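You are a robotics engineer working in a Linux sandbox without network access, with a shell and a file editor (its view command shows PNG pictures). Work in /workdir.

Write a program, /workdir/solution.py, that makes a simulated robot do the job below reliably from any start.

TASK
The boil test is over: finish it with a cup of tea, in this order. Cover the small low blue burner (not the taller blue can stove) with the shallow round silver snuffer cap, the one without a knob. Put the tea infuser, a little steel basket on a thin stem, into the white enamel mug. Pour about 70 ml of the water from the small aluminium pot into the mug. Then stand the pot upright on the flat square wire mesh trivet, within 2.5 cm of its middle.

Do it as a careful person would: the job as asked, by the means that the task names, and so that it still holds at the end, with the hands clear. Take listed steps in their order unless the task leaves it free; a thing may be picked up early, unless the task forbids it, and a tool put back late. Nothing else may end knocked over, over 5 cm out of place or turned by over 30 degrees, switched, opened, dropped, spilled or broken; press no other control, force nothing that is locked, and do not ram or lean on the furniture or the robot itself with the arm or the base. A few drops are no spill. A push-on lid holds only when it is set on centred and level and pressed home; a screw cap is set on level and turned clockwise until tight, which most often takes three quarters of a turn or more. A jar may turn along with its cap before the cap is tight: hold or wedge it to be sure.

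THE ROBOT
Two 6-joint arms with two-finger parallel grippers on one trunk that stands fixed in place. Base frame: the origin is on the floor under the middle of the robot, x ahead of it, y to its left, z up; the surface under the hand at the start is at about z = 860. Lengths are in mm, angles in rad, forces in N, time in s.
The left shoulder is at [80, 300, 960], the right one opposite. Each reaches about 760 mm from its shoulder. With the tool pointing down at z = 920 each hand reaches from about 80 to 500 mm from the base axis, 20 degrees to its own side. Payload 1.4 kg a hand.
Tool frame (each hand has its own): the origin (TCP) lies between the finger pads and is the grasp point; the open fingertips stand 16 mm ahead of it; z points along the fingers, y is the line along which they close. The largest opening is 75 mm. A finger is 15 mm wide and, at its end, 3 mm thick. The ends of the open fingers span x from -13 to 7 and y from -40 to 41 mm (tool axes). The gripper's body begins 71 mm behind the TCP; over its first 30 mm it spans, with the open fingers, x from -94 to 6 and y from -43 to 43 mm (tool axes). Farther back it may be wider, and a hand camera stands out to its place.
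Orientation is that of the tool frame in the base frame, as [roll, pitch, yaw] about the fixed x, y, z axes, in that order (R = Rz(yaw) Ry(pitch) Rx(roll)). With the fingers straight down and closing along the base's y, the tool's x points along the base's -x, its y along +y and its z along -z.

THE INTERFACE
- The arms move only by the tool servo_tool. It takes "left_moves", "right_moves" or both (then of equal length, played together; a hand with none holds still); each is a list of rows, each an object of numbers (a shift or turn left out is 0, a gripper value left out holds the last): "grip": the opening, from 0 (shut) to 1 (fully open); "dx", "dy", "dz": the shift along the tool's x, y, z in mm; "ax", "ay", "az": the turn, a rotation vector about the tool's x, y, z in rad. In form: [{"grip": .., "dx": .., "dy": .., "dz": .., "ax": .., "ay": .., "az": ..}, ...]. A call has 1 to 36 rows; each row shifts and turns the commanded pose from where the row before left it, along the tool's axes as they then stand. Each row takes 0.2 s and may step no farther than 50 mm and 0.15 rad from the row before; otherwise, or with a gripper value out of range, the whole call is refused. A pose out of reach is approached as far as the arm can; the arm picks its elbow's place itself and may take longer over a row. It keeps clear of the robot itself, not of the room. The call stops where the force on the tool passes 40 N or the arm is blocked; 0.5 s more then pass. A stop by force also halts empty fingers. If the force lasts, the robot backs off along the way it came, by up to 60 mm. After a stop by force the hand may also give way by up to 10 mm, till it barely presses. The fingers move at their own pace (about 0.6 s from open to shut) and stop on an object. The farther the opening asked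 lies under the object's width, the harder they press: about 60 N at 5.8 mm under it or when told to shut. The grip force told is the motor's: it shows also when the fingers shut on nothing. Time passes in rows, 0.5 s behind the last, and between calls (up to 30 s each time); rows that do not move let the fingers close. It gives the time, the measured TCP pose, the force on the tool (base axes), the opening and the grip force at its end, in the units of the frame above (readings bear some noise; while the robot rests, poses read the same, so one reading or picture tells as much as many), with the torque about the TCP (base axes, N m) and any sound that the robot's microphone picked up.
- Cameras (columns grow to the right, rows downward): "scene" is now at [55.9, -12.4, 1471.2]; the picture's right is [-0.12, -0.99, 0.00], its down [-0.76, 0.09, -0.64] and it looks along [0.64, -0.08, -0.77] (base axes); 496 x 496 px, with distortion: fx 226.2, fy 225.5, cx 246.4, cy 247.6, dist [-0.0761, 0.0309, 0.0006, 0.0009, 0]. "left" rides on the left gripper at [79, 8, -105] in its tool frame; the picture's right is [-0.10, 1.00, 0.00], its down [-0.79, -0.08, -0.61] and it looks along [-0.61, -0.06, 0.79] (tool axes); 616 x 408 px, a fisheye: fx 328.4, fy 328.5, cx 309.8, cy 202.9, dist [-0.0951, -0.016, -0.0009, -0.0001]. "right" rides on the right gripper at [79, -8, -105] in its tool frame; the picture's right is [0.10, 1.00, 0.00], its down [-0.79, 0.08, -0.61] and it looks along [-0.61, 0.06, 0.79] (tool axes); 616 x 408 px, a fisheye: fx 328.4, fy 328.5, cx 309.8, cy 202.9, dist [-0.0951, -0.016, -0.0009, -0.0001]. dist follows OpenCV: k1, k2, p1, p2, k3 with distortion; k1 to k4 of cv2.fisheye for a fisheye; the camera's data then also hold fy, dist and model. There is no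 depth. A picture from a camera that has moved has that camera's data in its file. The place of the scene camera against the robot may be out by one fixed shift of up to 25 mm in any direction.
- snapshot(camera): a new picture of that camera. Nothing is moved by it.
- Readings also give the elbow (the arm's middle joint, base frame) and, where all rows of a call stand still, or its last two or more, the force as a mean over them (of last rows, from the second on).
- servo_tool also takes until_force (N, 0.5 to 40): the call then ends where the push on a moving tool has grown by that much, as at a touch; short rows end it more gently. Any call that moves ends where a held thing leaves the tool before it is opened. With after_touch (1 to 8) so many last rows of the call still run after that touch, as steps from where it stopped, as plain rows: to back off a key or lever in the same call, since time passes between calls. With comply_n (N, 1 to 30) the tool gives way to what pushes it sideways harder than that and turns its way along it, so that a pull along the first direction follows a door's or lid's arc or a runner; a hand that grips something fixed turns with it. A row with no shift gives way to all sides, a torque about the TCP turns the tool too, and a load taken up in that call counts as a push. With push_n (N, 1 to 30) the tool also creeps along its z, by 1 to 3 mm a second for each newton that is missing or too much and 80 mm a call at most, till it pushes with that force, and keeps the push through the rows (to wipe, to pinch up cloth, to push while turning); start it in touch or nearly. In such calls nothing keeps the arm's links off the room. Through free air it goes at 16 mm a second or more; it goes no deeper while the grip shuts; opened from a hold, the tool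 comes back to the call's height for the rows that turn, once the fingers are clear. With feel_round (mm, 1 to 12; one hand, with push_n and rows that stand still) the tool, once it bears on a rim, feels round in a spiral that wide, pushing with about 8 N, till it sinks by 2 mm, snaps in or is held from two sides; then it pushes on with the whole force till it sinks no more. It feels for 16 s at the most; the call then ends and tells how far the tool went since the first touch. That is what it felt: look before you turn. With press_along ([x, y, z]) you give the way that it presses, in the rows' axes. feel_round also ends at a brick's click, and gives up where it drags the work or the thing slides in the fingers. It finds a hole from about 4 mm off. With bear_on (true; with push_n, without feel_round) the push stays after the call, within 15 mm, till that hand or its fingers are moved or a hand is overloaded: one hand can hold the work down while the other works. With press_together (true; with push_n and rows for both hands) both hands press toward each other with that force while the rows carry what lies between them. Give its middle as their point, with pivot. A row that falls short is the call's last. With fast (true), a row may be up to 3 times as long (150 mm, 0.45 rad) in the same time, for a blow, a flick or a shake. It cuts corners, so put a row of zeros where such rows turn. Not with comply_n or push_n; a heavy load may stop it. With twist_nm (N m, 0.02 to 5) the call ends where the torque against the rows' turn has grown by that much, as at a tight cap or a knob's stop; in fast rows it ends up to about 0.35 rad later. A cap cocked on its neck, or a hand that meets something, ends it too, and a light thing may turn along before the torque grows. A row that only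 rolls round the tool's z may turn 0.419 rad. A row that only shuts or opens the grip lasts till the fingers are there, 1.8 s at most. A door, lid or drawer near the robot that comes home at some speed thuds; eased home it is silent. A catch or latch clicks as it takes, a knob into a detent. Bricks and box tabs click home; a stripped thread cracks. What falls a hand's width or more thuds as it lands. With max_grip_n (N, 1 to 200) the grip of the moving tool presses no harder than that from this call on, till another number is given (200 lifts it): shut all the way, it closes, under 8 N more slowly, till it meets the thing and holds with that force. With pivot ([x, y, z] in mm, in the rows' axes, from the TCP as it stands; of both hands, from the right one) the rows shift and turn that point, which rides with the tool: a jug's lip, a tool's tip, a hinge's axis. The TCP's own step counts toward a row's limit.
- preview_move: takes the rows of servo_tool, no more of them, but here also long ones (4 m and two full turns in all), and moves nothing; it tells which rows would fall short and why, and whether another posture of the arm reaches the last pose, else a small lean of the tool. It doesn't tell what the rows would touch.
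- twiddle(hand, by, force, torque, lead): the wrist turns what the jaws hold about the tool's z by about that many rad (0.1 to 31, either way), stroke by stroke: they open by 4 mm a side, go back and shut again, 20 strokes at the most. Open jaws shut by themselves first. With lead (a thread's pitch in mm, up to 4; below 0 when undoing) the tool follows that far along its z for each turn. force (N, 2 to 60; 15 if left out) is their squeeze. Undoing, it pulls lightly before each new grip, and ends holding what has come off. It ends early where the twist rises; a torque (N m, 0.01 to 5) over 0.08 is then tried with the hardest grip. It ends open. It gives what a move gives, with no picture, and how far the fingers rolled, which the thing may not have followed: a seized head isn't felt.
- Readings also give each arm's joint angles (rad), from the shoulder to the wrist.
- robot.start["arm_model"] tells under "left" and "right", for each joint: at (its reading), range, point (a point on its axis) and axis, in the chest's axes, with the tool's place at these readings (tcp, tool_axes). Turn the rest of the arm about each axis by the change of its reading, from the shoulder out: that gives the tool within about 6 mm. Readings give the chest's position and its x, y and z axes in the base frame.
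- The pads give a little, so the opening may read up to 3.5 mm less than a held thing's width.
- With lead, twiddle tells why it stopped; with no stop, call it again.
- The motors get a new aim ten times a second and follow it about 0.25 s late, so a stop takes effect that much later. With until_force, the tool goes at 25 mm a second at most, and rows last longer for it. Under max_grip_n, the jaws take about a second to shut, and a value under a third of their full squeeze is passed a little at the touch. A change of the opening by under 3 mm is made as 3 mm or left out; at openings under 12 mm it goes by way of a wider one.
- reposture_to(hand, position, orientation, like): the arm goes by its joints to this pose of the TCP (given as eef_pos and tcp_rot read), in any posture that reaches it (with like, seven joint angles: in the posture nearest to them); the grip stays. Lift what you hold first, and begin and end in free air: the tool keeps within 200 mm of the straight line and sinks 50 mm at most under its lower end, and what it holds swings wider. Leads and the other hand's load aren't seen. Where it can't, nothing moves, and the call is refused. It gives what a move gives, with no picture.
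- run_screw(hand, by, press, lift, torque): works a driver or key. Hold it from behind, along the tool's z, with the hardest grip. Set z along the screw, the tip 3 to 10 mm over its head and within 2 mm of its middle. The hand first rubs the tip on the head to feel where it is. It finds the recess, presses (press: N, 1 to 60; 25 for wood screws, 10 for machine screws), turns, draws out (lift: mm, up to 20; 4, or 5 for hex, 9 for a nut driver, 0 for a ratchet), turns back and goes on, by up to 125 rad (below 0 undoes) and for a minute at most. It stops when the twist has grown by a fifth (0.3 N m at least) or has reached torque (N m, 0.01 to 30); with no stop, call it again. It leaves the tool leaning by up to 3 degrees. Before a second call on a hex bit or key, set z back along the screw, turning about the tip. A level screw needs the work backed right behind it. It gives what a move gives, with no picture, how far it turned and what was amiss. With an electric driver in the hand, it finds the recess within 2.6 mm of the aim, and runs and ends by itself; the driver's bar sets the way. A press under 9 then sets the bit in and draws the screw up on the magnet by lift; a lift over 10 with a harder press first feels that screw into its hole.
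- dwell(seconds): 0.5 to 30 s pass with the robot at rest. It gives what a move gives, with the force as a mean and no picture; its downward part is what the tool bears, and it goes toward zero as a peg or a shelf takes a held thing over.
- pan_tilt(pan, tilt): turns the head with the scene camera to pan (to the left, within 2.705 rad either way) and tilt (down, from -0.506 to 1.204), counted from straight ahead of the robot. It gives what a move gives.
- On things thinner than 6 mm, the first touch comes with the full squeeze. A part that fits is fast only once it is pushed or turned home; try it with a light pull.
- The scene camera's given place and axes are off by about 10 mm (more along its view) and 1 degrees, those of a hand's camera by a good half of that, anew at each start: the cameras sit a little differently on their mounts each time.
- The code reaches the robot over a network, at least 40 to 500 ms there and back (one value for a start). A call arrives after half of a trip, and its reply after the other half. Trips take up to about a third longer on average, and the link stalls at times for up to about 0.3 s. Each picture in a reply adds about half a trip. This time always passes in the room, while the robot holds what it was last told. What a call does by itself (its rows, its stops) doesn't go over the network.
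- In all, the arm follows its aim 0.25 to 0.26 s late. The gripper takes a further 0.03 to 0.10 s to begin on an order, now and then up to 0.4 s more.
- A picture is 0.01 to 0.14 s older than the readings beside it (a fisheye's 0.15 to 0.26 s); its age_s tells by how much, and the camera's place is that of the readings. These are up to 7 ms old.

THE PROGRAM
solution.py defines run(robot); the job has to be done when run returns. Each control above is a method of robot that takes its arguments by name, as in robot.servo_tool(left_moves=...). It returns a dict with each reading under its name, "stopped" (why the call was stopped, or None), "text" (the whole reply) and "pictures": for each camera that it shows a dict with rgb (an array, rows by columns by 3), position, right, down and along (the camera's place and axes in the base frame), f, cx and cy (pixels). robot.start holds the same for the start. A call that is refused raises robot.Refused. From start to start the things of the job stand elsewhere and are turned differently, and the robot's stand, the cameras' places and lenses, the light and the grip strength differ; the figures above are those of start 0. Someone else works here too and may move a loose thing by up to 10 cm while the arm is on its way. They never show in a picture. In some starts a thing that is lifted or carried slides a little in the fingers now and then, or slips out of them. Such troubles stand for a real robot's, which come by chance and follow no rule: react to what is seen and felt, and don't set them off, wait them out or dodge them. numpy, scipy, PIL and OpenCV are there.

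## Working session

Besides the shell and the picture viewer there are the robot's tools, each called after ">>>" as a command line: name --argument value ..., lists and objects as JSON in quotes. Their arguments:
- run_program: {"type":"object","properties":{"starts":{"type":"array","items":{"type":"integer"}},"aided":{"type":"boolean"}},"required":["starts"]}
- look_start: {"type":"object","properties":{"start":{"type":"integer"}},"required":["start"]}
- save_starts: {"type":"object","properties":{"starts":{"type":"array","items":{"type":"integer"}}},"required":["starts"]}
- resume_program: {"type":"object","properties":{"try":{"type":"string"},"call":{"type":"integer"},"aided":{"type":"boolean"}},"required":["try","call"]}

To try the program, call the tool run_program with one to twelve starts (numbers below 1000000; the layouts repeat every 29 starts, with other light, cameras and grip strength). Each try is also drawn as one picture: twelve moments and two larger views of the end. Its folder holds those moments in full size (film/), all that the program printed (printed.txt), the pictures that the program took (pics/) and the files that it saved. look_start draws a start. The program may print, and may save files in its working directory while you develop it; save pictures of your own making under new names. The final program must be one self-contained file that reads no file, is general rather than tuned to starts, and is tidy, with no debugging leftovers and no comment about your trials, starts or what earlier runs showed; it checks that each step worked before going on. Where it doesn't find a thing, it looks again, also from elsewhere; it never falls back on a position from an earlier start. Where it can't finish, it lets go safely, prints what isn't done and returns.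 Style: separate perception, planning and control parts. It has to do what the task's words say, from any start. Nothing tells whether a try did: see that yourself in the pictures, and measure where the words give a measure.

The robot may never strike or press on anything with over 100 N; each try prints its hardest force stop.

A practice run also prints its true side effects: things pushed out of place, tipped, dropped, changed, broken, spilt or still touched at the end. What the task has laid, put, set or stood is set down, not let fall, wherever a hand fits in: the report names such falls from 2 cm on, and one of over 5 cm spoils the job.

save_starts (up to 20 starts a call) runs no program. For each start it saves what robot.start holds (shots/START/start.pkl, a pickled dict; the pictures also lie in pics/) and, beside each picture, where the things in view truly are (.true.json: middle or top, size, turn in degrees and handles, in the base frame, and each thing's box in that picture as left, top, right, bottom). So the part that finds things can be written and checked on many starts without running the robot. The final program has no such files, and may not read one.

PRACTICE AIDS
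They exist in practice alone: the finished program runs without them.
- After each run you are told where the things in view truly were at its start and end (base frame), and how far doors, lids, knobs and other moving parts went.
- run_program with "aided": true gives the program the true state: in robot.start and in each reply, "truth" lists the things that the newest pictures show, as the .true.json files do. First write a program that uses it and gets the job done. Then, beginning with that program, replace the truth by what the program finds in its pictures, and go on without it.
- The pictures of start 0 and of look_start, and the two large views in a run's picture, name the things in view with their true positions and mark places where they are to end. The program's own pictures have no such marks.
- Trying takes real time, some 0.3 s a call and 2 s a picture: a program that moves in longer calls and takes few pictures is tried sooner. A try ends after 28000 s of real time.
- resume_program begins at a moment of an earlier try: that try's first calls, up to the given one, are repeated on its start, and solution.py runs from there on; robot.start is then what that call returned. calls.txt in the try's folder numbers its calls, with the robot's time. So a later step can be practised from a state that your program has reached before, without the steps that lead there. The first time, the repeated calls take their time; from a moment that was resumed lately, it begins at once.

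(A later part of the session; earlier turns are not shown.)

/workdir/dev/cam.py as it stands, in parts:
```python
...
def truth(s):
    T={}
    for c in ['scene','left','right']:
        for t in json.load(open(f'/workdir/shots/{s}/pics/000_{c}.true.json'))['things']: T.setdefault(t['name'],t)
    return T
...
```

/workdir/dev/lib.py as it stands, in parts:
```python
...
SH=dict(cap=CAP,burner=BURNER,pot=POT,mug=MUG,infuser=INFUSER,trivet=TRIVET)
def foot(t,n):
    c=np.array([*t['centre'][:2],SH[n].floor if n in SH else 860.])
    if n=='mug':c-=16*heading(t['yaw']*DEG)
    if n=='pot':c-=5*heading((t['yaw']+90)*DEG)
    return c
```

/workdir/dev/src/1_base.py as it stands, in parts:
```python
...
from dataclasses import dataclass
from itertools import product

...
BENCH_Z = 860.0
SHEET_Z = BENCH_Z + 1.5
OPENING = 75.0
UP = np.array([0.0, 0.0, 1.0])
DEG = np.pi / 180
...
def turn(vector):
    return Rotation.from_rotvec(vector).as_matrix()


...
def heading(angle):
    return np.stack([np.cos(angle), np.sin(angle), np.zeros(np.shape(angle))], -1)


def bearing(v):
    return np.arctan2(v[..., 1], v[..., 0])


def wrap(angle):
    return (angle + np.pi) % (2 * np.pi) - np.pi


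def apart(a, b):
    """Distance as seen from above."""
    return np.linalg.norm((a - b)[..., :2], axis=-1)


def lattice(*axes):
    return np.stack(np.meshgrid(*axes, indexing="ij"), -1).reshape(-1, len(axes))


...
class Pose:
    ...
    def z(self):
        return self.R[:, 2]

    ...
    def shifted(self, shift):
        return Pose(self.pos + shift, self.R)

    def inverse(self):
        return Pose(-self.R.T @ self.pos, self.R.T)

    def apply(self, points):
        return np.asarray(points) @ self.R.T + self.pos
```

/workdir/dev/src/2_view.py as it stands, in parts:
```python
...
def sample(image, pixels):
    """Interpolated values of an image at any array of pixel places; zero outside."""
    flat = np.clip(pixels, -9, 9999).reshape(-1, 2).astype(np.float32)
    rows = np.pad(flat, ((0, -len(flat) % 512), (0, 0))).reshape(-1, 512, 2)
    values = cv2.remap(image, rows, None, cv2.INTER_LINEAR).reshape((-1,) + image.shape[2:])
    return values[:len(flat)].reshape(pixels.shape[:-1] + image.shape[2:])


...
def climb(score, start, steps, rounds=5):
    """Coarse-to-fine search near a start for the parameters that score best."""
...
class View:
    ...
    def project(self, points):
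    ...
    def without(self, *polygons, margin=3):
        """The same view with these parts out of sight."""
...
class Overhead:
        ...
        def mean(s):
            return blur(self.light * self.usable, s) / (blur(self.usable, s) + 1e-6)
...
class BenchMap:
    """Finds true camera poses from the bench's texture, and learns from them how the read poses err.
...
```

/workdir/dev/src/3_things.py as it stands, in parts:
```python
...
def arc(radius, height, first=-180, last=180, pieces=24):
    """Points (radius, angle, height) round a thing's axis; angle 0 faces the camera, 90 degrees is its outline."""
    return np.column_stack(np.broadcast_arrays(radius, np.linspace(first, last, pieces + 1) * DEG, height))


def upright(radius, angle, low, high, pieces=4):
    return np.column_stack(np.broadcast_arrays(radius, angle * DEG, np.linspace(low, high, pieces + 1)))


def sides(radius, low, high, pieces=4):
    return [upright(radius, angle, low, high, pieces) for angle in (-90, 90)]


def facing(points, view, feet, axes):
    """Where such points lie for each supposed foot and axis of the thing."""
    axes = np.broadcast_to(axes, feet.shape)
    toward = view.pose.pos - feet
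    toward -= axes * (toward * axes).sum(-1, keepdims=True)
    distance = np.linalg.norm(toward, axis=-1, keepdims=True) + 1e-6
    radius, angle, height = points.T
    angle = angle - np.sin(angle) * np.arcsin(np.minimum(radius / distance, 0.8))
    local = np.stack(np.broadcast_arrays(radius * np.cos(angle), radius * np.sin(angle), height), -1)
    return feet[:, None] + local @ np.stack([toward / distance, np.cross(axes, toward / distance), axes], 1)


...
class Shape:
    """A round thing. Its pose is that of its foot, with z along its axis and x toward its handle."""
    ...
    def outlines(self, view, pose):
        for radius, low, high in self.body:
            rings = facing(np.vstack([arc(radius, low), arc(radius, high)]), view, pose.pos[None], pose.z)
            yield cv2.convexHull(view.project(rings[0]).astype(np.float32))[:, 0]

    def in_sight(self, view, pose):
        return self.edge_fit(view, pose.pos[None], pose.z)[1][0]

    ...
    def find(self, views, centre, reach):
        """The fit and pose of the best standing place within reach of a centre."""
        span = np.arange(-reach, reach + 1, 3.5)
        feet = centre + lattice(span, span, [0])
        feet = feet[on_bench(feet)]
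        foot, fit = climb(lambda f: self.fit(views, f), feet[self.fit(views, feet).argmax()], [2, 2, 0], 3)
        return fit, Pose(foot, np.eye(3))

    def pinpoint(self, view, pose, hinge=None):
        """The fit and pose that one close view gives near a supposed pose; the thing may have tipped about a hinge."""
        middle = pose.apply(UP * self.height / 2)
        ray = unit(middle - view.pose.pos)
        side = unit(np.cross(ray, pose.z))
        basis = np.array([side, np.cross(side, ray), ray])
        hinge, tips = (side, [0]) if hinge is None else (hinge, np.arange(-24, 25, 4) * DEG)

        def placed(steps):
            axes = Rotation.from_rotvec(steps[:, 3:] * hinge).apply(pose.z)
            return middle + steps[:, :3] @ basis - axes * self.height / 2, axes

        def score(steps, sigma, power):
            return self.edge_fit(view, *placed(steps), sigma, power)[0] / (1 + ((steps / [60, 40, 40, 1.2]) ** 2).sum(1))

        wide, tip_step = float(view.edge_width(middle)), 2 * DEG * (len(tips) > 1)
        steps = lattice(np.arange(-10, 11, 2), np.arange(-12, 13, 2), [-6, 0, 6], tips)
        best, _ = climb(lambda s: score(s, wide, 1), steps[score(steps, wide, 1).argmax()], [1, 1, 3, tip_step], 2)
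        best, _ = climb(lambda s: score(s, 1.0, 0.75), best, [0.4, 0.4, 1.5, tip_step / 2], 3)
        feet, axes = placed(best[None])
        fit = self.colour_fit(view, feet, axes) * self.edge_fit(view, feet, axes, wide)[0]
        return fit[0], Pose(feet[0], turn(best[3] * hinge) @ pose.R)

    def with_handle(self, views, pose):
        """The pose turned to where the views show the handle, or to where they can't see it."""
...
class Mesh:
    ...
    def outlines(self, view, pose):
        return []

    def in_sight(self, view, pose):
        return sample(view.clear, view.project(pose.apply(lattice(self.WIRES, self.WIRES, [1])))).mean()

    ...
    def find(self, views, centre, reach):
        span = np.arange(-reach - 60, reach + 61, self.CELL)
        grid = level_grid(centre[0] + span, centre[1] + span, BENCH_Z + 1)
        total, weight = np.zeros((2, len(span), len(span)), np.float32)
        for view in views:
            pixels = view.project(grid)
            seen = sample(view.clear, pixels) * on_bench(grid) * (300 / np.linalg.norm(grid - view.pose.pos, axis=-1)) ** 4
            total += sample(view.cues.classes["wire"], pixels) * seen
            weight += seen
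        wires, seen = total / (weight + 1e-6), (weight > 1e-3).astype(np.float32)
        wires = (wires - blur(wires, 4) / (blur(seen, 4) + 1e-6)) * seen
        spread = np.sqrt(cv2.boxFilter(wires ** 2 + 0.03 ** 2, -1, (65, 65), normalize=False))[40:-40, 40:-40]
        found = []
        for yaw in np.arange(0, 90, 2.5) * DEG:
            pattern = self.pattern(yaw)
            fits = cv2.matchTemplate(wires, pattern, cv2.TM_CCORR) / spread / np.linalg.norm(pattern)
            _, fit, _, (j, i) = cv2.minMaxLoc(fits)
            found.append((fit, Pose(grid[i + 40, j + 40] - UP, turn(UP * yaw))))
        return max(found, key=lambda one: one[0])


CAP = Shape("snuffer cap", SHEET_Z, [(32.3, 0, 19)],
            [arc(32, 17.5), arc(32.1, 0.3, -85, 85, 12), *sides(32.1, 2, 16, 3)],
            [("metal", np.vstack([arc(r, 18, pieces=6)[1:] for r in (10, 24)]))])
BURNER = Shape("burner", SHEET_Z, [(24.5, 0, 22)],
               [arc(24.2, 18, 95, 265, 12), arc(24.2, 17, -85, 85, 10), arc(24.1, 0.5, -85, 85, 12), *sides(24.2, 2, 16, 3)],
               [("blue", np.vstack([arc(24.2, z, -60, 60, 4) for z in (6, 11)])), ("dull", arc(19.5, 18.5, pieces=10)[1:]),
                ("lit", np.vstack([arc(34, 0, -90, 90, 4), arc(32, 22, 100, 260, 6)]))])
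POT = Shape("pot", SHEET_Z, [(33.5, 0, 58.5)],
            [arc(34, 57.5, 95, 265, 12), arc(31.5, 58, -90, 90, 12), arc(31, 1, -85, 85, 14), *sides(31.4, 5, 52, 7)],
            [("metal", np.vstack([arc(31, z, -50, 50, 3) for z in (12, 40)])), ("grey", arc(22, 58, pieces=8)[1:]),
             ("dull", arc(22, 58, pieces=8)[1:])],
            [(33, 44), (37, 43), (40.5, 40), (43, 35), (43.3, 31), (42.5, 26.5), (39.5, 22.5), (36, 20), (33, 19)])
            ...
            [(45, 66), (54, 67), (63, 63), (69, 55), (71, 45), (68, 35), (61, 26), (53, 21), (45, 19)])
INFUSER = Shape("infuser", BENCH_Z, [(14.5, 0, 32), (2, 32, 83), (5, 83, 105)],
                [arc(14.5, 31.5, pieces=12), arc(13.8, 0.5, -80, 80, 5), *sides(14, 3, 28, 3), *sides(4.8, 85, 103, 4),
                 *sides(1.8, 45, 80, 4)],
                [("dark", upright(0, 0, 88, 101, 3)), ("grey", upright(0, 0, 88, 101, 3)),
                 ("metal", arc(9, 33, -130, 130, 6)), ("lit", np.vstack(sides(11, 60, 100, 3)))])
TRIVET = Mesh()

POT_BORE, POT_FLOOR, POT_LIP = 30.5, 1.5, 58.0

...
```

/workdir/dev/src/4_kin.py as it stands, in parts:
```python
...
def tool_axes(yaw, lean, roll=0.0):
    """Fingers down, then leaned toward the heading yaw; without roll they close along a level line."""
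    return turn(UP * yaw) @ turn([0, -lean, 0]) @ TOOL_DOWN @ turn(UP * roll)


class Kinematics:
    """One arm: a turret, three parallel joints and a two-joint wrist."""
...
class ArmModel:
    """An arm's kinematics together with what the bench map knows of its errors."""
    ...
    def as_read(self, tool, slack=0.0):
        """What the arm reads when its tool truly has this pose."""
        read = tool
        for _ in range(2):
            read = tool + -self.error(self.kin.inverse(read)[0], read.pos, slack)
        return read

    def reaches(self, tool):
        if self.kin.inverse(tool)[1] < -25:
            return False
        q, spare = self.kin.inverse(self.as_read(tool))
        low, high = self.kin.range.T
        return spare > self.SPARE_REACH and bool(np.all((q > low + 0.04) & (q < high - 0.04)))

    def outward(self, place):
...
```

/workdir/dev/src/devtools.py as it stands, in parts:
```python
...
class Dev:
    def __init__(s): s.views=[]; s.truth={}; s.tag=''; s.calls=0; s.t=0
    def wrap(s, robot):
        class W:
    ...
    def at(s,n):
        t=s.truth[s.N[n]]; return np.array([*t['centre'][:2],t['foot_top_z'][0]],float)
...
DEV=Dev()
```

View /workdir/view/a.png

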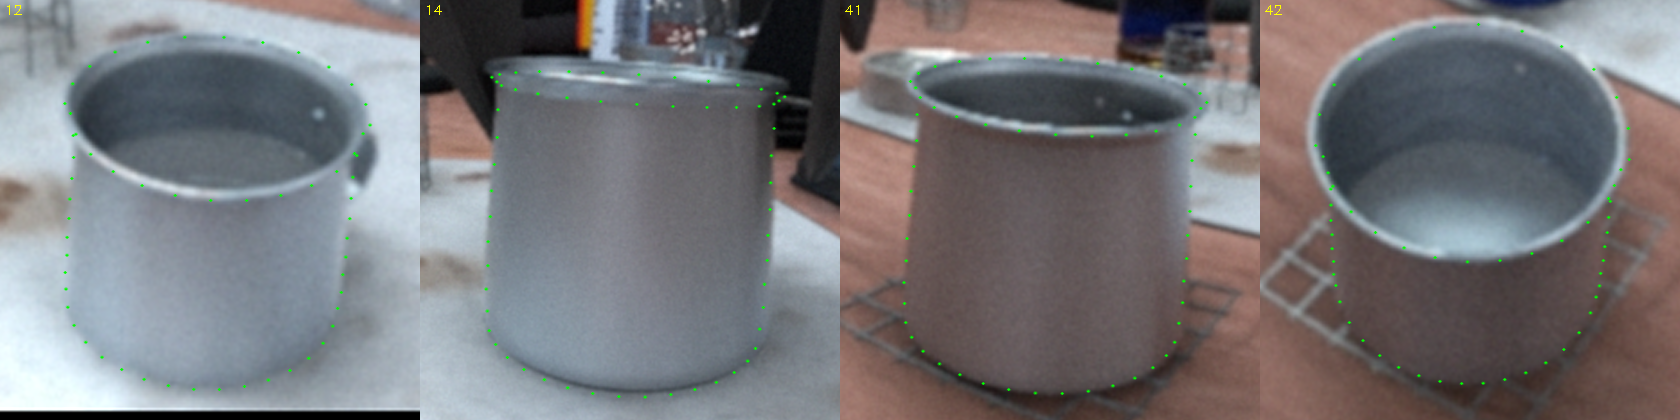

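```bash
cd /workdir/dev; python3 - <<'E'
p='/workdir/dev/src/3_things.py';s=open(p).read()
s=s.replace('''def facing(points''','''def profile(radii, heights):
    return [np.column_stack(np.broadcast_arrays(radii, angle * DEG, heights)) for angle in (-90, 90)]


def loop(radius, reach, low, high):
    """The middle line (radius, height) of a handle."""
    angles = np.linspace(12, 168, 11) * DEG
    return np.column_stack([radius + reach * np.sin(angles), (low + high + (high - low) * np.cos(angles)) / 2]).tolist()


def facing(points''')
s=s.replace('''def upright(radius, angle, low, high, pieces=4):
    return np.column_stack(np.broadcast_arrays(radius, angle * DEG, np.linspace(low, high, pieces + 1)))


def sides(radius, low, high, pieces=4):
    return [upright(radius, angle, low, high, pieces) for angle in (-90, 90)]


def profile(radii, heights):
    return [np.column_stack(np.broadcast_arrays(radii, angle * DEG, heights)) for angle in (-90, 90)]
''','''def sides(radii, low, high, pieces=4):
    heights = np.linspace(low, high, pieces + 1)
    return [np.column_stack(np.broadcast_arrays(radii, angle * DEG, heights)) for angle in (-90, 90)]
''')
s=s.replace("upright(0, 0, 88, 101, 3)","sides(0, 88, 101, 3)[0]")
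a=s.index('POT = Shape');b=s.index('INFUSER = Shape')
s=s[:a]+'''POT = Shape("pot", SHEET_Z, [(34, 0, 20), (33, 20, 58.7)],
            [arc(32.6, 58.5, 95, 265, 12), arc(31.3, 58.2, -90, 90, 10), arc(31, 54.7, -80, 80, 6),
             arc(33.3, 0.3, -85, 85, 14), *sides(np.linspace(33.9, 30.7, 8), 5, 50, 7)],
            [("metal", arc(32, 58, pieces=12)[1:]), ("grey", arc(29, 52, 120, 240, 6)), ("dull", arc(29, 50, 120, 240, 6))],
            loop(31.5, 18, 16, 43.5))
MUG = Shape("mug", BENCH_Z, [(43, 0, 80)],
            [arc(43, 78.5), arc(39.5, 78.5), arc(39.5, 1.5, -85, 85, 12), *sides(40.6, 8, 72, 6)],
            [("white", arc(33, 78.5, 60, 300, 8)), ("line", arc(41.4, 78.5, pieces=16)[1:])],
            loop(41, 32, 24, 78))
'''+s[b:]
s=s.replace('''        best, _ = climb(lambda s: score(s, 1.0, 0.75), best, [0.4, 0.4, 1.5, tip_step / 2], 3)
''','''        steps = best + lattice(np.arange(-1.5, 1.6, 0.5), np.arange(-4, 4.1, 0.5), np.arange(-6, 7, 2), [0])
        best, _ = climb(lambda s: score(s, 0.8, 0.7), steps[score(steps, 0.8, 0.7).argmax()], [0.3, 0.3, 1, tip_step / 2], 3)
''')
s=s.replace('''            fits = cv2.matchTemplate(wires, pattern, cv2.TM_CCORR) / spread / np.linalg.norm(pattern)
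''','''            shown = cv2.matchTemplate(seen + 0.1, pattern ** 2, cv2.TM_CCORR)
            fits = cv2.matchTemplate(wires, pattern, cv2.TM_CCORR) / spread / np.sqrt(shown)
''')
a=s.index('POT_BORE, POT_FLOOR')
s=s[:a]+'''
class Water:
    """The water in the pot, whose bore narrows from the floor to the neck."""

    FLOOR, LIP = 1.5, np.array([31.5, 58.3])

    @staticmethod
    def bore(height):
        return np.interp(height, [5, 52], [33.0, 29.8])

    @classmethod
    def below(cls, level, tilt=0.0):
        """The volume under a surface that stands this high over the pot's foot."""
        heights = np.arange(cls.FLOOR + 0.025, cls.LIP[1], 0.05)
        bore = cls.bore(heights)
        dry = np.clip((heights * np.cos(tilt) - level) / (bore * np.sin(tilt) + 1e-9), -1, 1)
        return (bore ** 2 * (np.arccos(dry) - dry * np.sqrt(1 - dry ** 2))).sum() * 0.05 / 1000

    @classmethod
    def kept(cls, tilt):
        """The most that the pot holds at a tilt."""
        return cls.below(cls.LIP @ [-np.sin(tilt), np.cos(tilt)], tilt)

    @classmethod
    def tilt_keeping(cls, volume):
        return brentq(lambda tilt: cls.kept(tilt) - np.clip(volume, 3, cls.kept(0) - 1), 0, 100 * DEG)

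    @classmethod
    def measure(cls, view, pose):
        """How clearly the water's edge shows on the pot's far wall, and the volume that its height gives."""
        heights = np.arange(cls.FLOOR, 54, 0.25)
        wall = np.vstack([facing(arc(cls.bore(h), h, 110, 250, 40), view, pose.pos[None], UP) for h in heights])
        rays = view.pose.pos - wall
        at_rim = wall + rays * (cls.LIP[1] - heights)[:, None, None] / rays[..., 2:]
        pixels = view.project(wall)
        seen = sample(view.clear, pixels) * (apart(at_rim, pose.pos) < cls.LIP[0] - 3.5)
        light = sample(np.log(view.cues.rgb.mean(-1)), pixels)
        both = seen[:-8] * seen[8:]
        step = (np.tanh((light[:-8] - light[8:]) / 0.15) * both).sum(1) / (both.sum(1) + 5)
        view.prof = heights[4:-4], step  #DEV
        return step.max(), cls.below(heights[4 + step.argmax()])


class World:
    """Where the things were last seen."""

    SEEN, SURE = 0.3, 0.45

    def __init__(self):
        self.at = {}

    def unhidden(self, view, shape):
        """The view without what stands in front of the thing."""
        def distance(one):
            return np.linalg.norm(self.at[one].apply(UP * one.height) - view.pose.pos)

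        nearer = [other for other in self.at if distance(other) < distance(shape)]
        return view.without(*(outline for other in nearer for outline in other.outlines(view, self.at[other])), margin=1)

    def search(self, shape, views):
        """Looks for the thing all over the bench."""
        fit, pose = shape.find(views, np.array([560, 0, shape.floor]), 460)
        print(f"  search {shape.name} {fit:.2f}", pose.pos)  #DEV
        if fit > self.SEEN:
            self.at[shape] = shape.with_handle(views, pose) if shape.handle else pose
        return fit > self.SEEN

    def track(self, shape, view):
        """Looks for the thing at its place, and round about if it isn't clearly there."""
        last = self.at[shape]
        centre = np.r_[last.pos[:2], shape.floor]
        view = self.unhidden(view, shape)
        fit, pose = shape.find([view], centre, 14)
        note = f"{fit:.2f} sight {shape.in_sight(view, last):.1f}"  #DEV
        if fit < self.SURE:
            other_fit, other = shape.find([view], centre, 126)
            note += f" wide {other_fit:.2f}"  #DEV
            if other_fit > self.SURE and shape.in_sight(view, other) > 0.6:
                fit, pose = other_fit, other
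        DEV.tracks.append(f"{shape.name[:3]} {note} {(pose.pos - centre)[:2].round().astype(int)}")  #DEV
        if fit > self.SEEN:
            self.at[shape] = Pose(pose.pos, last.R)
        return fit > self.SEEN


'''
open(p,'w').write(s)
p='/workdir/dev/src/4_kin.py';s=open(p).read()
s=s.replace('''        if self.kin.inverse(tool)[1] < -25:
            return False
        q, spare = self.kin.inverse(self.as_read(tool))
        low, high = self.kin.range.T
        return spare > self.SPARE_REACH and bool(np.all((q > low + 0.04) & (q < high - 0.04)))
''','''        def leeway(pose):
            q, spare = self.kin.inverse(pose)
            low, high = self.kin.range.T
            return min(spare, 150 * np.minimum(q - low, high - q).min()) - self.SPARE_REACH

        rough = leeway(tool)
        return (rough if abs(rough) > 30 else leeway(self.as_read(tool))) > 0
''')
open(p,'w').write(s)
E
cat > src/5_plan.py <<'E'
# ======================================================================================
# Planning: grasps, paths and the pour
# ======================================================================================

@dataclass(frozen=True)
class Load:
    """A thing in the hand, with its pose in tool axes."""

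    shape: Shape
    pose: Pose

    def tool_for(self, thing):
        return thing @ self.pose.inverse()


@lru_cache(maxsize=None)
def hand_balls(gap):
    """Balls (x, y, z, radius) in tool axes that cover the fingers, the gripper, the wrist and the camera."""
    finger = np.array([[1, 2, 11, 6], [-2, 3, 0, 8], [-6, 4, -16, 13], [-4, 8, -38, 14], [-28, 5, -36, 14], [-4, 12, -62, 16]])
    body = [[x, y, -88, 25] for x in (-15, -45, -72) for y in (-25, 25)] + [[-44, 0, z, 40] for z in (-130, -175, -220)]
    camera = [[85, -6, -113, 17], [85, 6, -113, 17], [68, 0, -135, 12], [50, 0, -150, 12], [25, 0, -160, 12]]
    return np.vstack([(finger + [0, gap / 2, 0, 0]) * [1, side, 1, 1] for side in (-1, 1)] + [body, camera])


@lru_cache(maxsize=None)
def thing_balls(shape):
    """Balls in the thing's own axes that cover its wall and its handle."""
    wall = [[*(heading(angle) * (radius - 2) + UP * height), 2]
            for radius, low, high in shape.body
            for height in np.linspace(low + 2, high - 2, int((high - low) / 8) + 1)
            for angle in np.linspace(0, 2 * np.pi, int(radius * 0.8), endpoint=False)]
    return np.array(wall + [[radius, 0, height, 5] for radius, height in shape.handle])


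def posts(shape, pose):
    """Upright cylinders (x, y, top, radius) that cover a thing."""
    tipped = np.sqrt(max(1 - pose.z[2] ** 2, 0))
    body = [[*(pose.apply(UP * height) + UP * radius * tipped), radius]
            for radius, low, high in shape.body for height in np.linspace(high, low, 1 + int(tipped * (high - low) / 6))]
    return body + [[*pose.apply([radius, 0, height + 3]), 9] for radius, height in shape.handle[1:6:2]]


class Planner:
    """Chooses poses and paths that an arm reaches and that keep clear of the things on the bench."""

    TRAVEL_Z = BENCH_Z + 125
    ROOMS = (24, 13, 5)
    SWINGS = np.arange(-70, 71, 5) * DEG
    APPROACH = 42.0

    def __init__(self, model, things, ignore=()):
        self.model, self.things = model, things
        self.posts = np.array([post for shape, pose in things.items() if shape not in ignore for post in posts(shape, pose)]
                              + [[0, 0, 0, 0]])

    def ignoring(self, *shapes):
        return Planner(self.model, self.things, shapes)

    @staticmethod
    def balls(tool, load=None, hand=True):
        parts = [(tool, hand_balls(OPENING))] if hand else []
        if load:
            parts.append((tool @ load.pose, thing_balls(load.shape)))
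        return np.vstack([pose.apply(balls[:, :3]) for pose, balls in parts]), np.hstack([balls[:, 3] for _, balls in parts])

    def beside_posts(self, centres):
        return np.maximum(apart(centres[:, None], self.posts[:, :3]) - self.posts[:, 3], 0)

    def room(self, tool, load=None):
        """The clearance of the hand and its load from the things, and of the hand's camera from the bench."""
        centres, radii = self.balls(tool, load)
        gaps = np.hypot(self.beside_posts(centres), np.maximum(centres[:, 2:] - self.posts[:, 2], 0)).min(1) - radii
        return min(gaps.min(), (centres[:, 2] - radii - SHEET_Z)[radii > 16].min())

    def lift_for_room(self, tool, load, room):
        centres, radii = self.balls(tool, load)
        overlap = (radii[:, None] + room) ** 2 - self.beside_posts(centres) ** 2
        return np.where(overlap > 0, self.posts[:, 2] + np.sqrt(np.abs(overlap)) - centres[:, 2:], 0).max()

    def lowest(self, tool, load=None):
        centres, radii = self.balls(tool, load)
        return (centres[:, 2] - radii).min()

    def drawn_in(self, tool):
        """The pose, or the nearest one toward or away from the shoulder that is within reach."""
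        outward = heading(self.model.outward(tool.pos))
        for back in sorted(np.arange(-60, 200, 4), key=abs):
            if self.model.reaches(tool.shifted(-back * outward)):
                return tool.shifted(-back * outward)
        return None

    def way_up(self, tool, load=None, height=TRAVEL_Z):
        """Poses from this one upward, as far as the arm gets, till all of the hand and its load is at a height."""
        rise = height - self.lowest(tool, load)
        way = [tool]
        for step in np.linspace(0, rise, int(np.ceil(max(rise, 0) / 20)) + 1)[1:]:
            way.append(self.drawn_in(tool.shifted(UP * step)) or way[-1])
        return way

    def clear(self, way, load, room):
        """Whether the straight stretches between the poses are within reach and have so much room."""
        for start, end in zip(way, way[1:]):
            step = end - start
            count = int(np.linalg.norm(step[:3]) / 15 + np.linalg.norm(step[3:]) / 0.1) + 1
            for tool in (start + step * part for part in np.arange(1, count + 1) / count):
                if self.room(tool, load) < room or not self.model.reaches(tool):
                    return False
        return True

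    def route(self, start, end, load):
        """A way to carry a load without tipping it: up no higher than is needed, across, and down."""
        at_ends = min(self.room(start, load), self.room(end, load)) - 1
        for height in self.TRAVEL_Z + np.array([-75, -45, -20, 0, 20]):
            up, down = self.way_up(start, load, height), self.way_up(end, load, height)[::-1]
            across = [up[-1], down[0]]
            room = min([self.ROOMS[0]] + [self.room(tool, load) - 1 for tool in across])
            if room > self.ROOMS[-1] and self.clear(across, load, room) and self.clear(up + down, load, min(at_ends, 5)):
                return (up + down)[1:]
        return None

    def viewpoint(self, place, radius=45.0, swing=0.0):
        """A pose from which the camera sees a place from close by and from above."""
        yaw = self.model.outward(place) + swing
        choices = product(np.arange(190, 450, 20), np.arange(30, 58, 3) * DEG)
        for distance, elevation in sorted(choices, key=lambda choice: choice[0] - 8 * choice[1] / DEG):
            axes = tool_axes(yaw, 84 * DEG - elevation - np.arctan(radius / distance))
            camera = place + distance * (UP * np.sin(elevation) - heading(yaw) * np.cos(elevation))
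            tool = Pose(camera - axes @ self.model.mount.pos, axes)
            if self.lowest(tool) > BENCH_Z + 65 and self.room(tool) > self.ROOMS[0] and self.model.reaches(tool):
                return tool
        return None

    def backed_off(self, tool):
        return self.drawn_in(tool.shifted(-self.APPROACH * tool.z))

    def approachable(self, tool, room):
        """Whether the empty hand can come down to a pose and leave it again."""
        if self.room(tool) < room or not self.model.reaches(tool):
            return False
        back = self.backed_off(tool)
        return back is not None and all(self.room(pose) >= room for pose in self.way_up(back))

    def grasps(self, shape):
        """All ways to take a thing across its diameter, each with its cost."""
        thing, style = self.things[shape], GRASP_STYLES[shape]
        outward = self.model.outward(thing.pos)
        for swing, lean, (pad, height, extra) in product(self.SWINGS, np.arange(*style.leans, 2) * DEG, style.holds):
            axes = tool_axes(outward + swing, lean)
            cost = extra + abs(lean - style.best_lean * DEG) / DEG + 0.25 * abs(swing) / DEG
            if shape.handle:
                off_handle = np.arccos(min(abs(axes[:, 1] @ thing.R[:, 0]), 1)) / DEG
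                cost += np.interp(off_handle, [20, 27, 45], [200, 25, 0])
            yield cost, Pose(thing.apply(UP * height) - axes @ pad, axes)

    def setting(self, load, foot, room):
        """The tool's pose for standing the load at a place."""
        stood = load.tool_for(Pose(np.zeros(3), np.eye(3)))
        facing_out = self.model.outward(foot) - bearing(np.cross(stood.R[:, 1], UP))
        for swing in sorted(self.SWINGS, key=abs):
            tool = Pose(foot, turn(UP * (facing_out + swing))) @ stood
            over = tool.shifted(UP * GRASP_STYLES[load.shape].descent)
            if self.approachable(tool, room) and self.model.reaches(over):
                return tool
        return None

    def best_setting(self, load, foot):
        return next(filter(None, (self.setting(load, foot, room) for room in self.ROOMS)), None)

    def pours(self, load, last_tilt):
        """The pours that the arm can do with the pot held so, the best first."""
        mug, infuser = self.things[MUG].pos, self.things[INFUSER].apply(UP * 100)
        stood = load.tool_for(Pose(np.zeros(3), np.eye(3)))
        hand_yaw, outward = bearing(np.cross(stood.R[:, 1], UP)), self.model.outward(mug)
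        choices = []
        for swing, aside in product(self.SWINGS[::2], np.arange(-55, 56, 11) * DEG):
            pour = Pour(self, load, turn(UP * (outward + swing - hand_yaw)), heading(outward + swing + aside))
            off_handle = abs(wrap(hand_yaw + aside)) / DEG
            off_stream = min(apart(infuser, mug + pour.way * along) for along in (-25, -10, 5, 20))
            cost = (np.interp(off_handle, [25, 60], [100, 0]) + np.interp(off_stream, [5, 16], [50, 0])
                    + 0.2 * abs(swing) / DEG + 0.2 * abs(abs(aside) / DEG - 35))
            choices.append((cost, pour))
        for _, pour in sorted(choices, key=lambda choice: choice[0]):
            if all(self.model.reaches(pour.tool(tilt)) for tilt in np.linspace(last_tilt + 3 * DEG, 0, 6)):
                yield pour


@dataclass(frozen=True)
class Pour:
    """The pot tips toward a level direction; its lip, and its lowest edge where drips run to, stay over the mug."""

    planner: Planner
    load: Load
    upright: np.ndarray
    way: np.ndarray

    def tool(self, tilt):
        tipping = turn(np.cross(UP, self.way) * tilt)
        lip = self.planner.things[MUG].pos + UP * MUG.height + self.way * np.interp(tilt / DEG, [30, 65], [0, 8])
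        pot = Pose(lip - tipping @ (self.way * Water.LIP[0] + UP * Water.LIP[1]), tipping @ self.upright)
        tool = self.load.tool_for(pot)
        return tool.shifted(UP * self.planner.lift_for_room(tool, self.load, 9))


@dataclass(frozen=True)
class GraspStyle:
    leans: tuple      # range of the hand's lean, in degrees
    best_lean: float
    holds: list       # a point of the pads, the height on the thing's axis that it goes to, and a cost
    force: float
    gaps: tuple       # range of the opening when the thing is held
    descent: float    # how far it comes straight down to its goal


GRASP_STYLES = {
    CAP: GraspStyle((20, 60), 38, [([-1, 0, 7], 14.5, 0), ([-3, 0, 10], 16, 8)], 20, (56, 68), 32),
    INFUSER: GraspStyle((14, 76), 28, [([-1, 0, 6], 95, 0)], 25, (4, 14), 88),
    POT: GraspStyle((36, 72), 46, [([-1, 0, 3], 43, 0), ([-3, 0, 8], 47, 8)], 60, (56, 69), 20),
}


def choose_grasp(planners, shape, usable):
    """The planner and pose of the roomiest and cheapest grasp after which the rest of the step can be done."""
    planners = [planner.ignoring(shape) for planner in planners]
    choices = sorted(((cost, planner, tool) for planner in planners for cost, tool in planner.grasps(shape)
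                      if cost < 150 and planner.model.kin.inverse(tool)[1] > -25), key=lambda choice: choice[0])
    for room in Planner.ROOMS:
        for cost, planner, tool in choices:
            if planner.approachable(tool, room) and usable(planner, Load(shape, tool.inverse() @ planner.things[shape]), room):
                DEV.plan = (room, round(cost))  #DEV
                return planner, tool
    return None


E
sed -i 's/^from itertools import product/from functools import lru_cache\nfrom itertools import product/' src/1_base.py
sed -i "s/s.calls=0; s.t=0/s.calls=0; s.t=0; s.tracks=[]/" src/devtools.py
cat > tplan.py <<'E'
from lib import *
def models(s,rng=None):
    st=start(s);bench=BenchMap(dict(left=Kinematics.ERROR_SPREADS,right=Kinematics.ERROR_SPREADS))
    M=[ArmModel(a,Kinematics(st['arm_model'][a],np.array(st['chest position'])),bench) for a in('left','right')]
    for m,y in zip(M,(8,-8)):
        m.mount=Pose(np.array([79.,y,-105]),np.eye(3))
        if rng: bench.belief[m.side]=(rng.normal(size=22)*Kinematics.ERROR_SPREADS*np.r_[[.5,.5,.5,1,1,1],[.3]*16],None)
    return M
def things(s):
    T=truth(s);return {S:Pose(foot(T[Dev.N[n]],n),turn(UP*DEG*(T[Dev.N[n]]['yaw']+120*(n=='pot')))) for n,S in SH.items()}
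def desc(r):
    if not r:return 'NONE'
    p,t=r;return f"{p.model.side[0]} l{np.arccos(-t.z[2])/DEG:.0f} s{wrap(bearing(t.z)-p.model.outward(t.pos))/DEG:.0f} {DEV.plan}"
if __name__=='__main__':
  print(models(0)[0].kin.range.T,models(0)[0].kin.wrist)
  for s in range(29):
    M=models(s);W=things(s);out=[];t0=time.time()
    P=lambda:[Planner(m,W) for m in M]
    out.append(desc(choose_grasp(P(),CAP,lambda p,l,r:p.ignoring(CAP,BURNER).setting(l,W[BURNER].pos+4*UP,r))));W[CAP]=W[BURNER].shifted(4*UP);t1=time.time()
    out.append(desc(choose_grasp(P(),INFUSER,lambda p,l,r:p.ignoring(INFUSER,MUG).setting(l,W[MUG].pos+4*UP,r))));W[INFUSER]=W[MUG].shifted(4*UP);t2=time.time()
    out.append(desc(choose_grasp(P(),POT,lambda p,l,r:p.setting(l,W[TRIVET].pos+2*UP,r) and next(p.pours(l,72*DEG),None))))
    print(s,' | '.join(out),np.diff([t0,t1,t2,time.time()]).round(1))
E
python3 tplan.py
```

```text
[[-2.58 -1.54  0.03 -1.54  0.03 -2.06]
 [ 3.02  2.06  3.05  1.54  3.11  2.06]] [ -43.95   -0.01 -166.32]
0 l l48 s50 (13, 22) | r l46 s0 (24, 18) | r l46 s-10 (24, 2) [3.6 1.5 0.2]
1 l l42 s-55 (5, 18) | r l52 s0 (24, 24) | NONE [3.3 2.2 0.1]
2 l l44 s-25 (24, 12) | r l56 s0 (24, 28) | r l50 s0 (24, 4) [0.2 2.7 0.2]
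3 l l44 s0 (24, 6) | r l28 s0 (24, 0) | r l56 s20 (24, 33) [1.2 0.1 0.2]
4 l l40 s0 (24, 2) | r l34 s0 (24, 6) | r l60 s20 (13, 53) [0.7 0.4 0.2]
5 l l46 s0 (13, 8) | r l28 s0 (24, 0) | r l46 s0 (24, 0) [8.7 0.1 0.2]
6 l l50 s0 (5, 12) | r l28 s0 (24, 0) | r l46 s5 (24, 1) [8.7 0.1 0.2]
7 l l42 s0 (24, 4) | r l28 s0 (24, 0) | r l56 s25 (13, 16) [1.1 0.1 0.5]
8 l l42 s0 (24, 4) | r l56 s0 (24, 28) | NONE [1.1 3.4 0.2]
9 l l44 s-5 (24, 7) | r l40 s0 (24, 12) | NONE [0.6 0.7 0.1]
10 l l42 s20 (13, 9) | l l68 s0 (24, 40) | r l46 s0 (24, 0) [1.7 5.5 0.2]
11 l l48 s-10 (13, 13) | r l42 s0 (24, 14) | l l62 s-5 (5, 41) [1.5 1.4 0.2]
12 l l50 s0 (5, 20) | r l44 s0 (24, 16) | r l50 s0 (24, 4) [1.2 0.2 0.2]
13 l l50 s0 (5, 12) | r l30 s0 (24, 2) | r l46 s0 (24, 0) [11.   0.1  0.2]
14 l l42 s0 (24, 4) | r l28 s0 (24, 0) | r l46 s0 (24, 0) [0.5 0.1 0.2]
15 l l38 s10 (24, 2) | r l46 s0 (24, 18) | r l46 s-5 (24, 1) [0.2 2.  0.2]
16 l l38 s5 (13, 1) | l l48 s0 (24, 20) | r l56 s0 (24, 18) [0.3 3.8 0.2]
17 l l38 s10 (24, 2) | l l52 s0 (24, 24) | NONE [0.2 3.2 0.2]
18 NONE | r l56 s0 (24, 28) | r l50 s0 (24, 4) [0.8 0.8 0.2]
19 l l44 s30 (24, 13) | r l50 s0 (24, 22) | r l54 s0 (24, 8) [1.5 1.9 0.2]
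20 l l52 s0 (5, 22) | r l42 s0 (24, 14) | r l56 s-20 (24, 74) [2.7 0.7 0.2]
21 l l44 s5 (24, 15) | r l48 s0 (24, 20) | r l56 s-25 (24, 32) [3.7 1.4 0.2]
22 l l40 s-20 (24, 7) | l l36 s0 (24, 8) | r l50 s25 (13, 18) [0.4 3.2 0.9]
23 l l48 s10 (13, 20) | r l40 s0 (24, 12) | r l46 s-20 (24, 5) [13.3  0.6  0.2]
24 l l48 s-20 (13, 15) | l l42 s0 (24, 14) | l l56 s-10 (24, 20) [0.2 4.1 0.7]
25 l l48 s5 (13, 11) | r l56 s0 (24, 28) | r l54 s0 (24, 8) [1.3 2.1 0.2]
26 l l50 s0 (5, 20) | r l28 s0 (24, 0) | r l46 s0 (24, 0) [0.3 0.1 0.2]
27 l l44 s0 (24, 6) | r l28 s0 (24, 0) | r l46 s0 (24, 8) [0.6 0.1 0.2]
28 r l44 s0 (24, 6) | r l28 s0 (24, 0) | r l56 s20 (24, 44) [0.3 0.1 0.2]
```

```bash
cd /workdir/dev; cat > t3.py <<'E'
from tplan import *
m=models(1)[1];P=Planner(m,{})
for pad,h in (([-1,0,3],43),([-3,0,8],47),([-3,0,9],52),([-1,0,11],52),([0,0,12],56)):
    o=[]
    for lean in range(52,80,3):
        ax=tool_axes(0,lean*DEG)
        f=lambda d:Pose(np.array([80+d,-300,861.5+h])-ax@pad,ax)
        d=brentq(lambda d:m.kin.inverse(f(d))[1]-4,500,850);o.append(f"{lean}:{d:.0f}/{P.room(f(d)):.0f}")
    print(pad,h,*o)
print([ (round(float(np.linalg.norm(models(s)[1].kin.base[:2]-things(s)[POT].pos[:2])))) for s in range(29)])
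print([start(s)['chest position'] for s in range(4)],m.kin.upper,m.kin.fore,m.kin.link,m.kin.kink,m.kin.base)
for s in (1,8,9,17): print({k:v for k,v in truth(s)['aluminium pot'].items() if k!='box'})
E
python3 t3.py
```

```text
[-1, 0, 3] 43 52:661/30 55:673/22 58:684/15 61:694/7 64:704/-0 67:713/-8 70:722/-15 73:729/-22 76:736/-29 79:742/-36
[-3, 0, 8] 47 52:665/35 55:677/27 58:688/19 61:699/12 64:709/4 67:718/-4 70:727/-11 73:734/-19 76:741/-26 79:747/-33
[-3, 0, 9] 52 52:664/41 55:676/33 58:688/25 61:699/17 64:709/9 67:718/2 70:727/-6 73:735/-13 76:742/-21 79:748/-28
[-1, 0, 11] 52 52:664/44 55:676/36 58:688/28 61:699/20 64:709/12 67:719/4 70:728/-3 73:736/-11 76:743/-18 79:749/-26
[0, 0, 12] 56 52:662/49 55:675/41 58:687/33 61:698/25 64:708/17 67:718/10 70:727/2 73:736/-6 76:743/-13 79:749/-21
[613, 746, 665, 686, 701, 644, 579, 677, 727, 737, 624, 763, 665, 621, 653, 655, 692, 739, 664, 685, 688, 681, 653, 625, 612, 683, 624, 654, 687]
[[-0.0, 0.2, 960.0], [0.1, 0.1, 960.1], [0.0, -0.1, 959.9], [0.1, 0.1, 960.1]] 263.9920832146298 252.25538646379786 74.04344681268519 0.24053758321423824 [  60.1 -299.9  960.1]
{'name': 'aluminium pot', 'centre': [757.0, -48.0, 891.0], 'size': [68.0, 78.0, 59.0], 'yaw': 93.0, 'tilt': 0, 'foot_top_z': [862.0, 920.0]}
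{'name': 'aluminium pot', 'centre': [757.0, -93.0, 891.0], 'size': [68.0, 78.0, 59.0], 'yaw': 20.0, 'tilt': 0, 'foot_top_z': [862.0, 920.0]}
{'name': 'aluminium pot', 'centre': [763.0, -85.0, 891.0], 'size': [68.0, 78.0, 59.0], 'yaw': 178.0, 'tilt': 0, 'foot_top_z': [862.0, 920.0]}
{'name': 'aluminium pot', 'centre': [727.0, 8.0, 891.0], 'size': [68.0, 78.0, 59.0], 'yaw': 74.0, 'tilt': 0, 'foot_top_z': [862.0, 920.0]}
```

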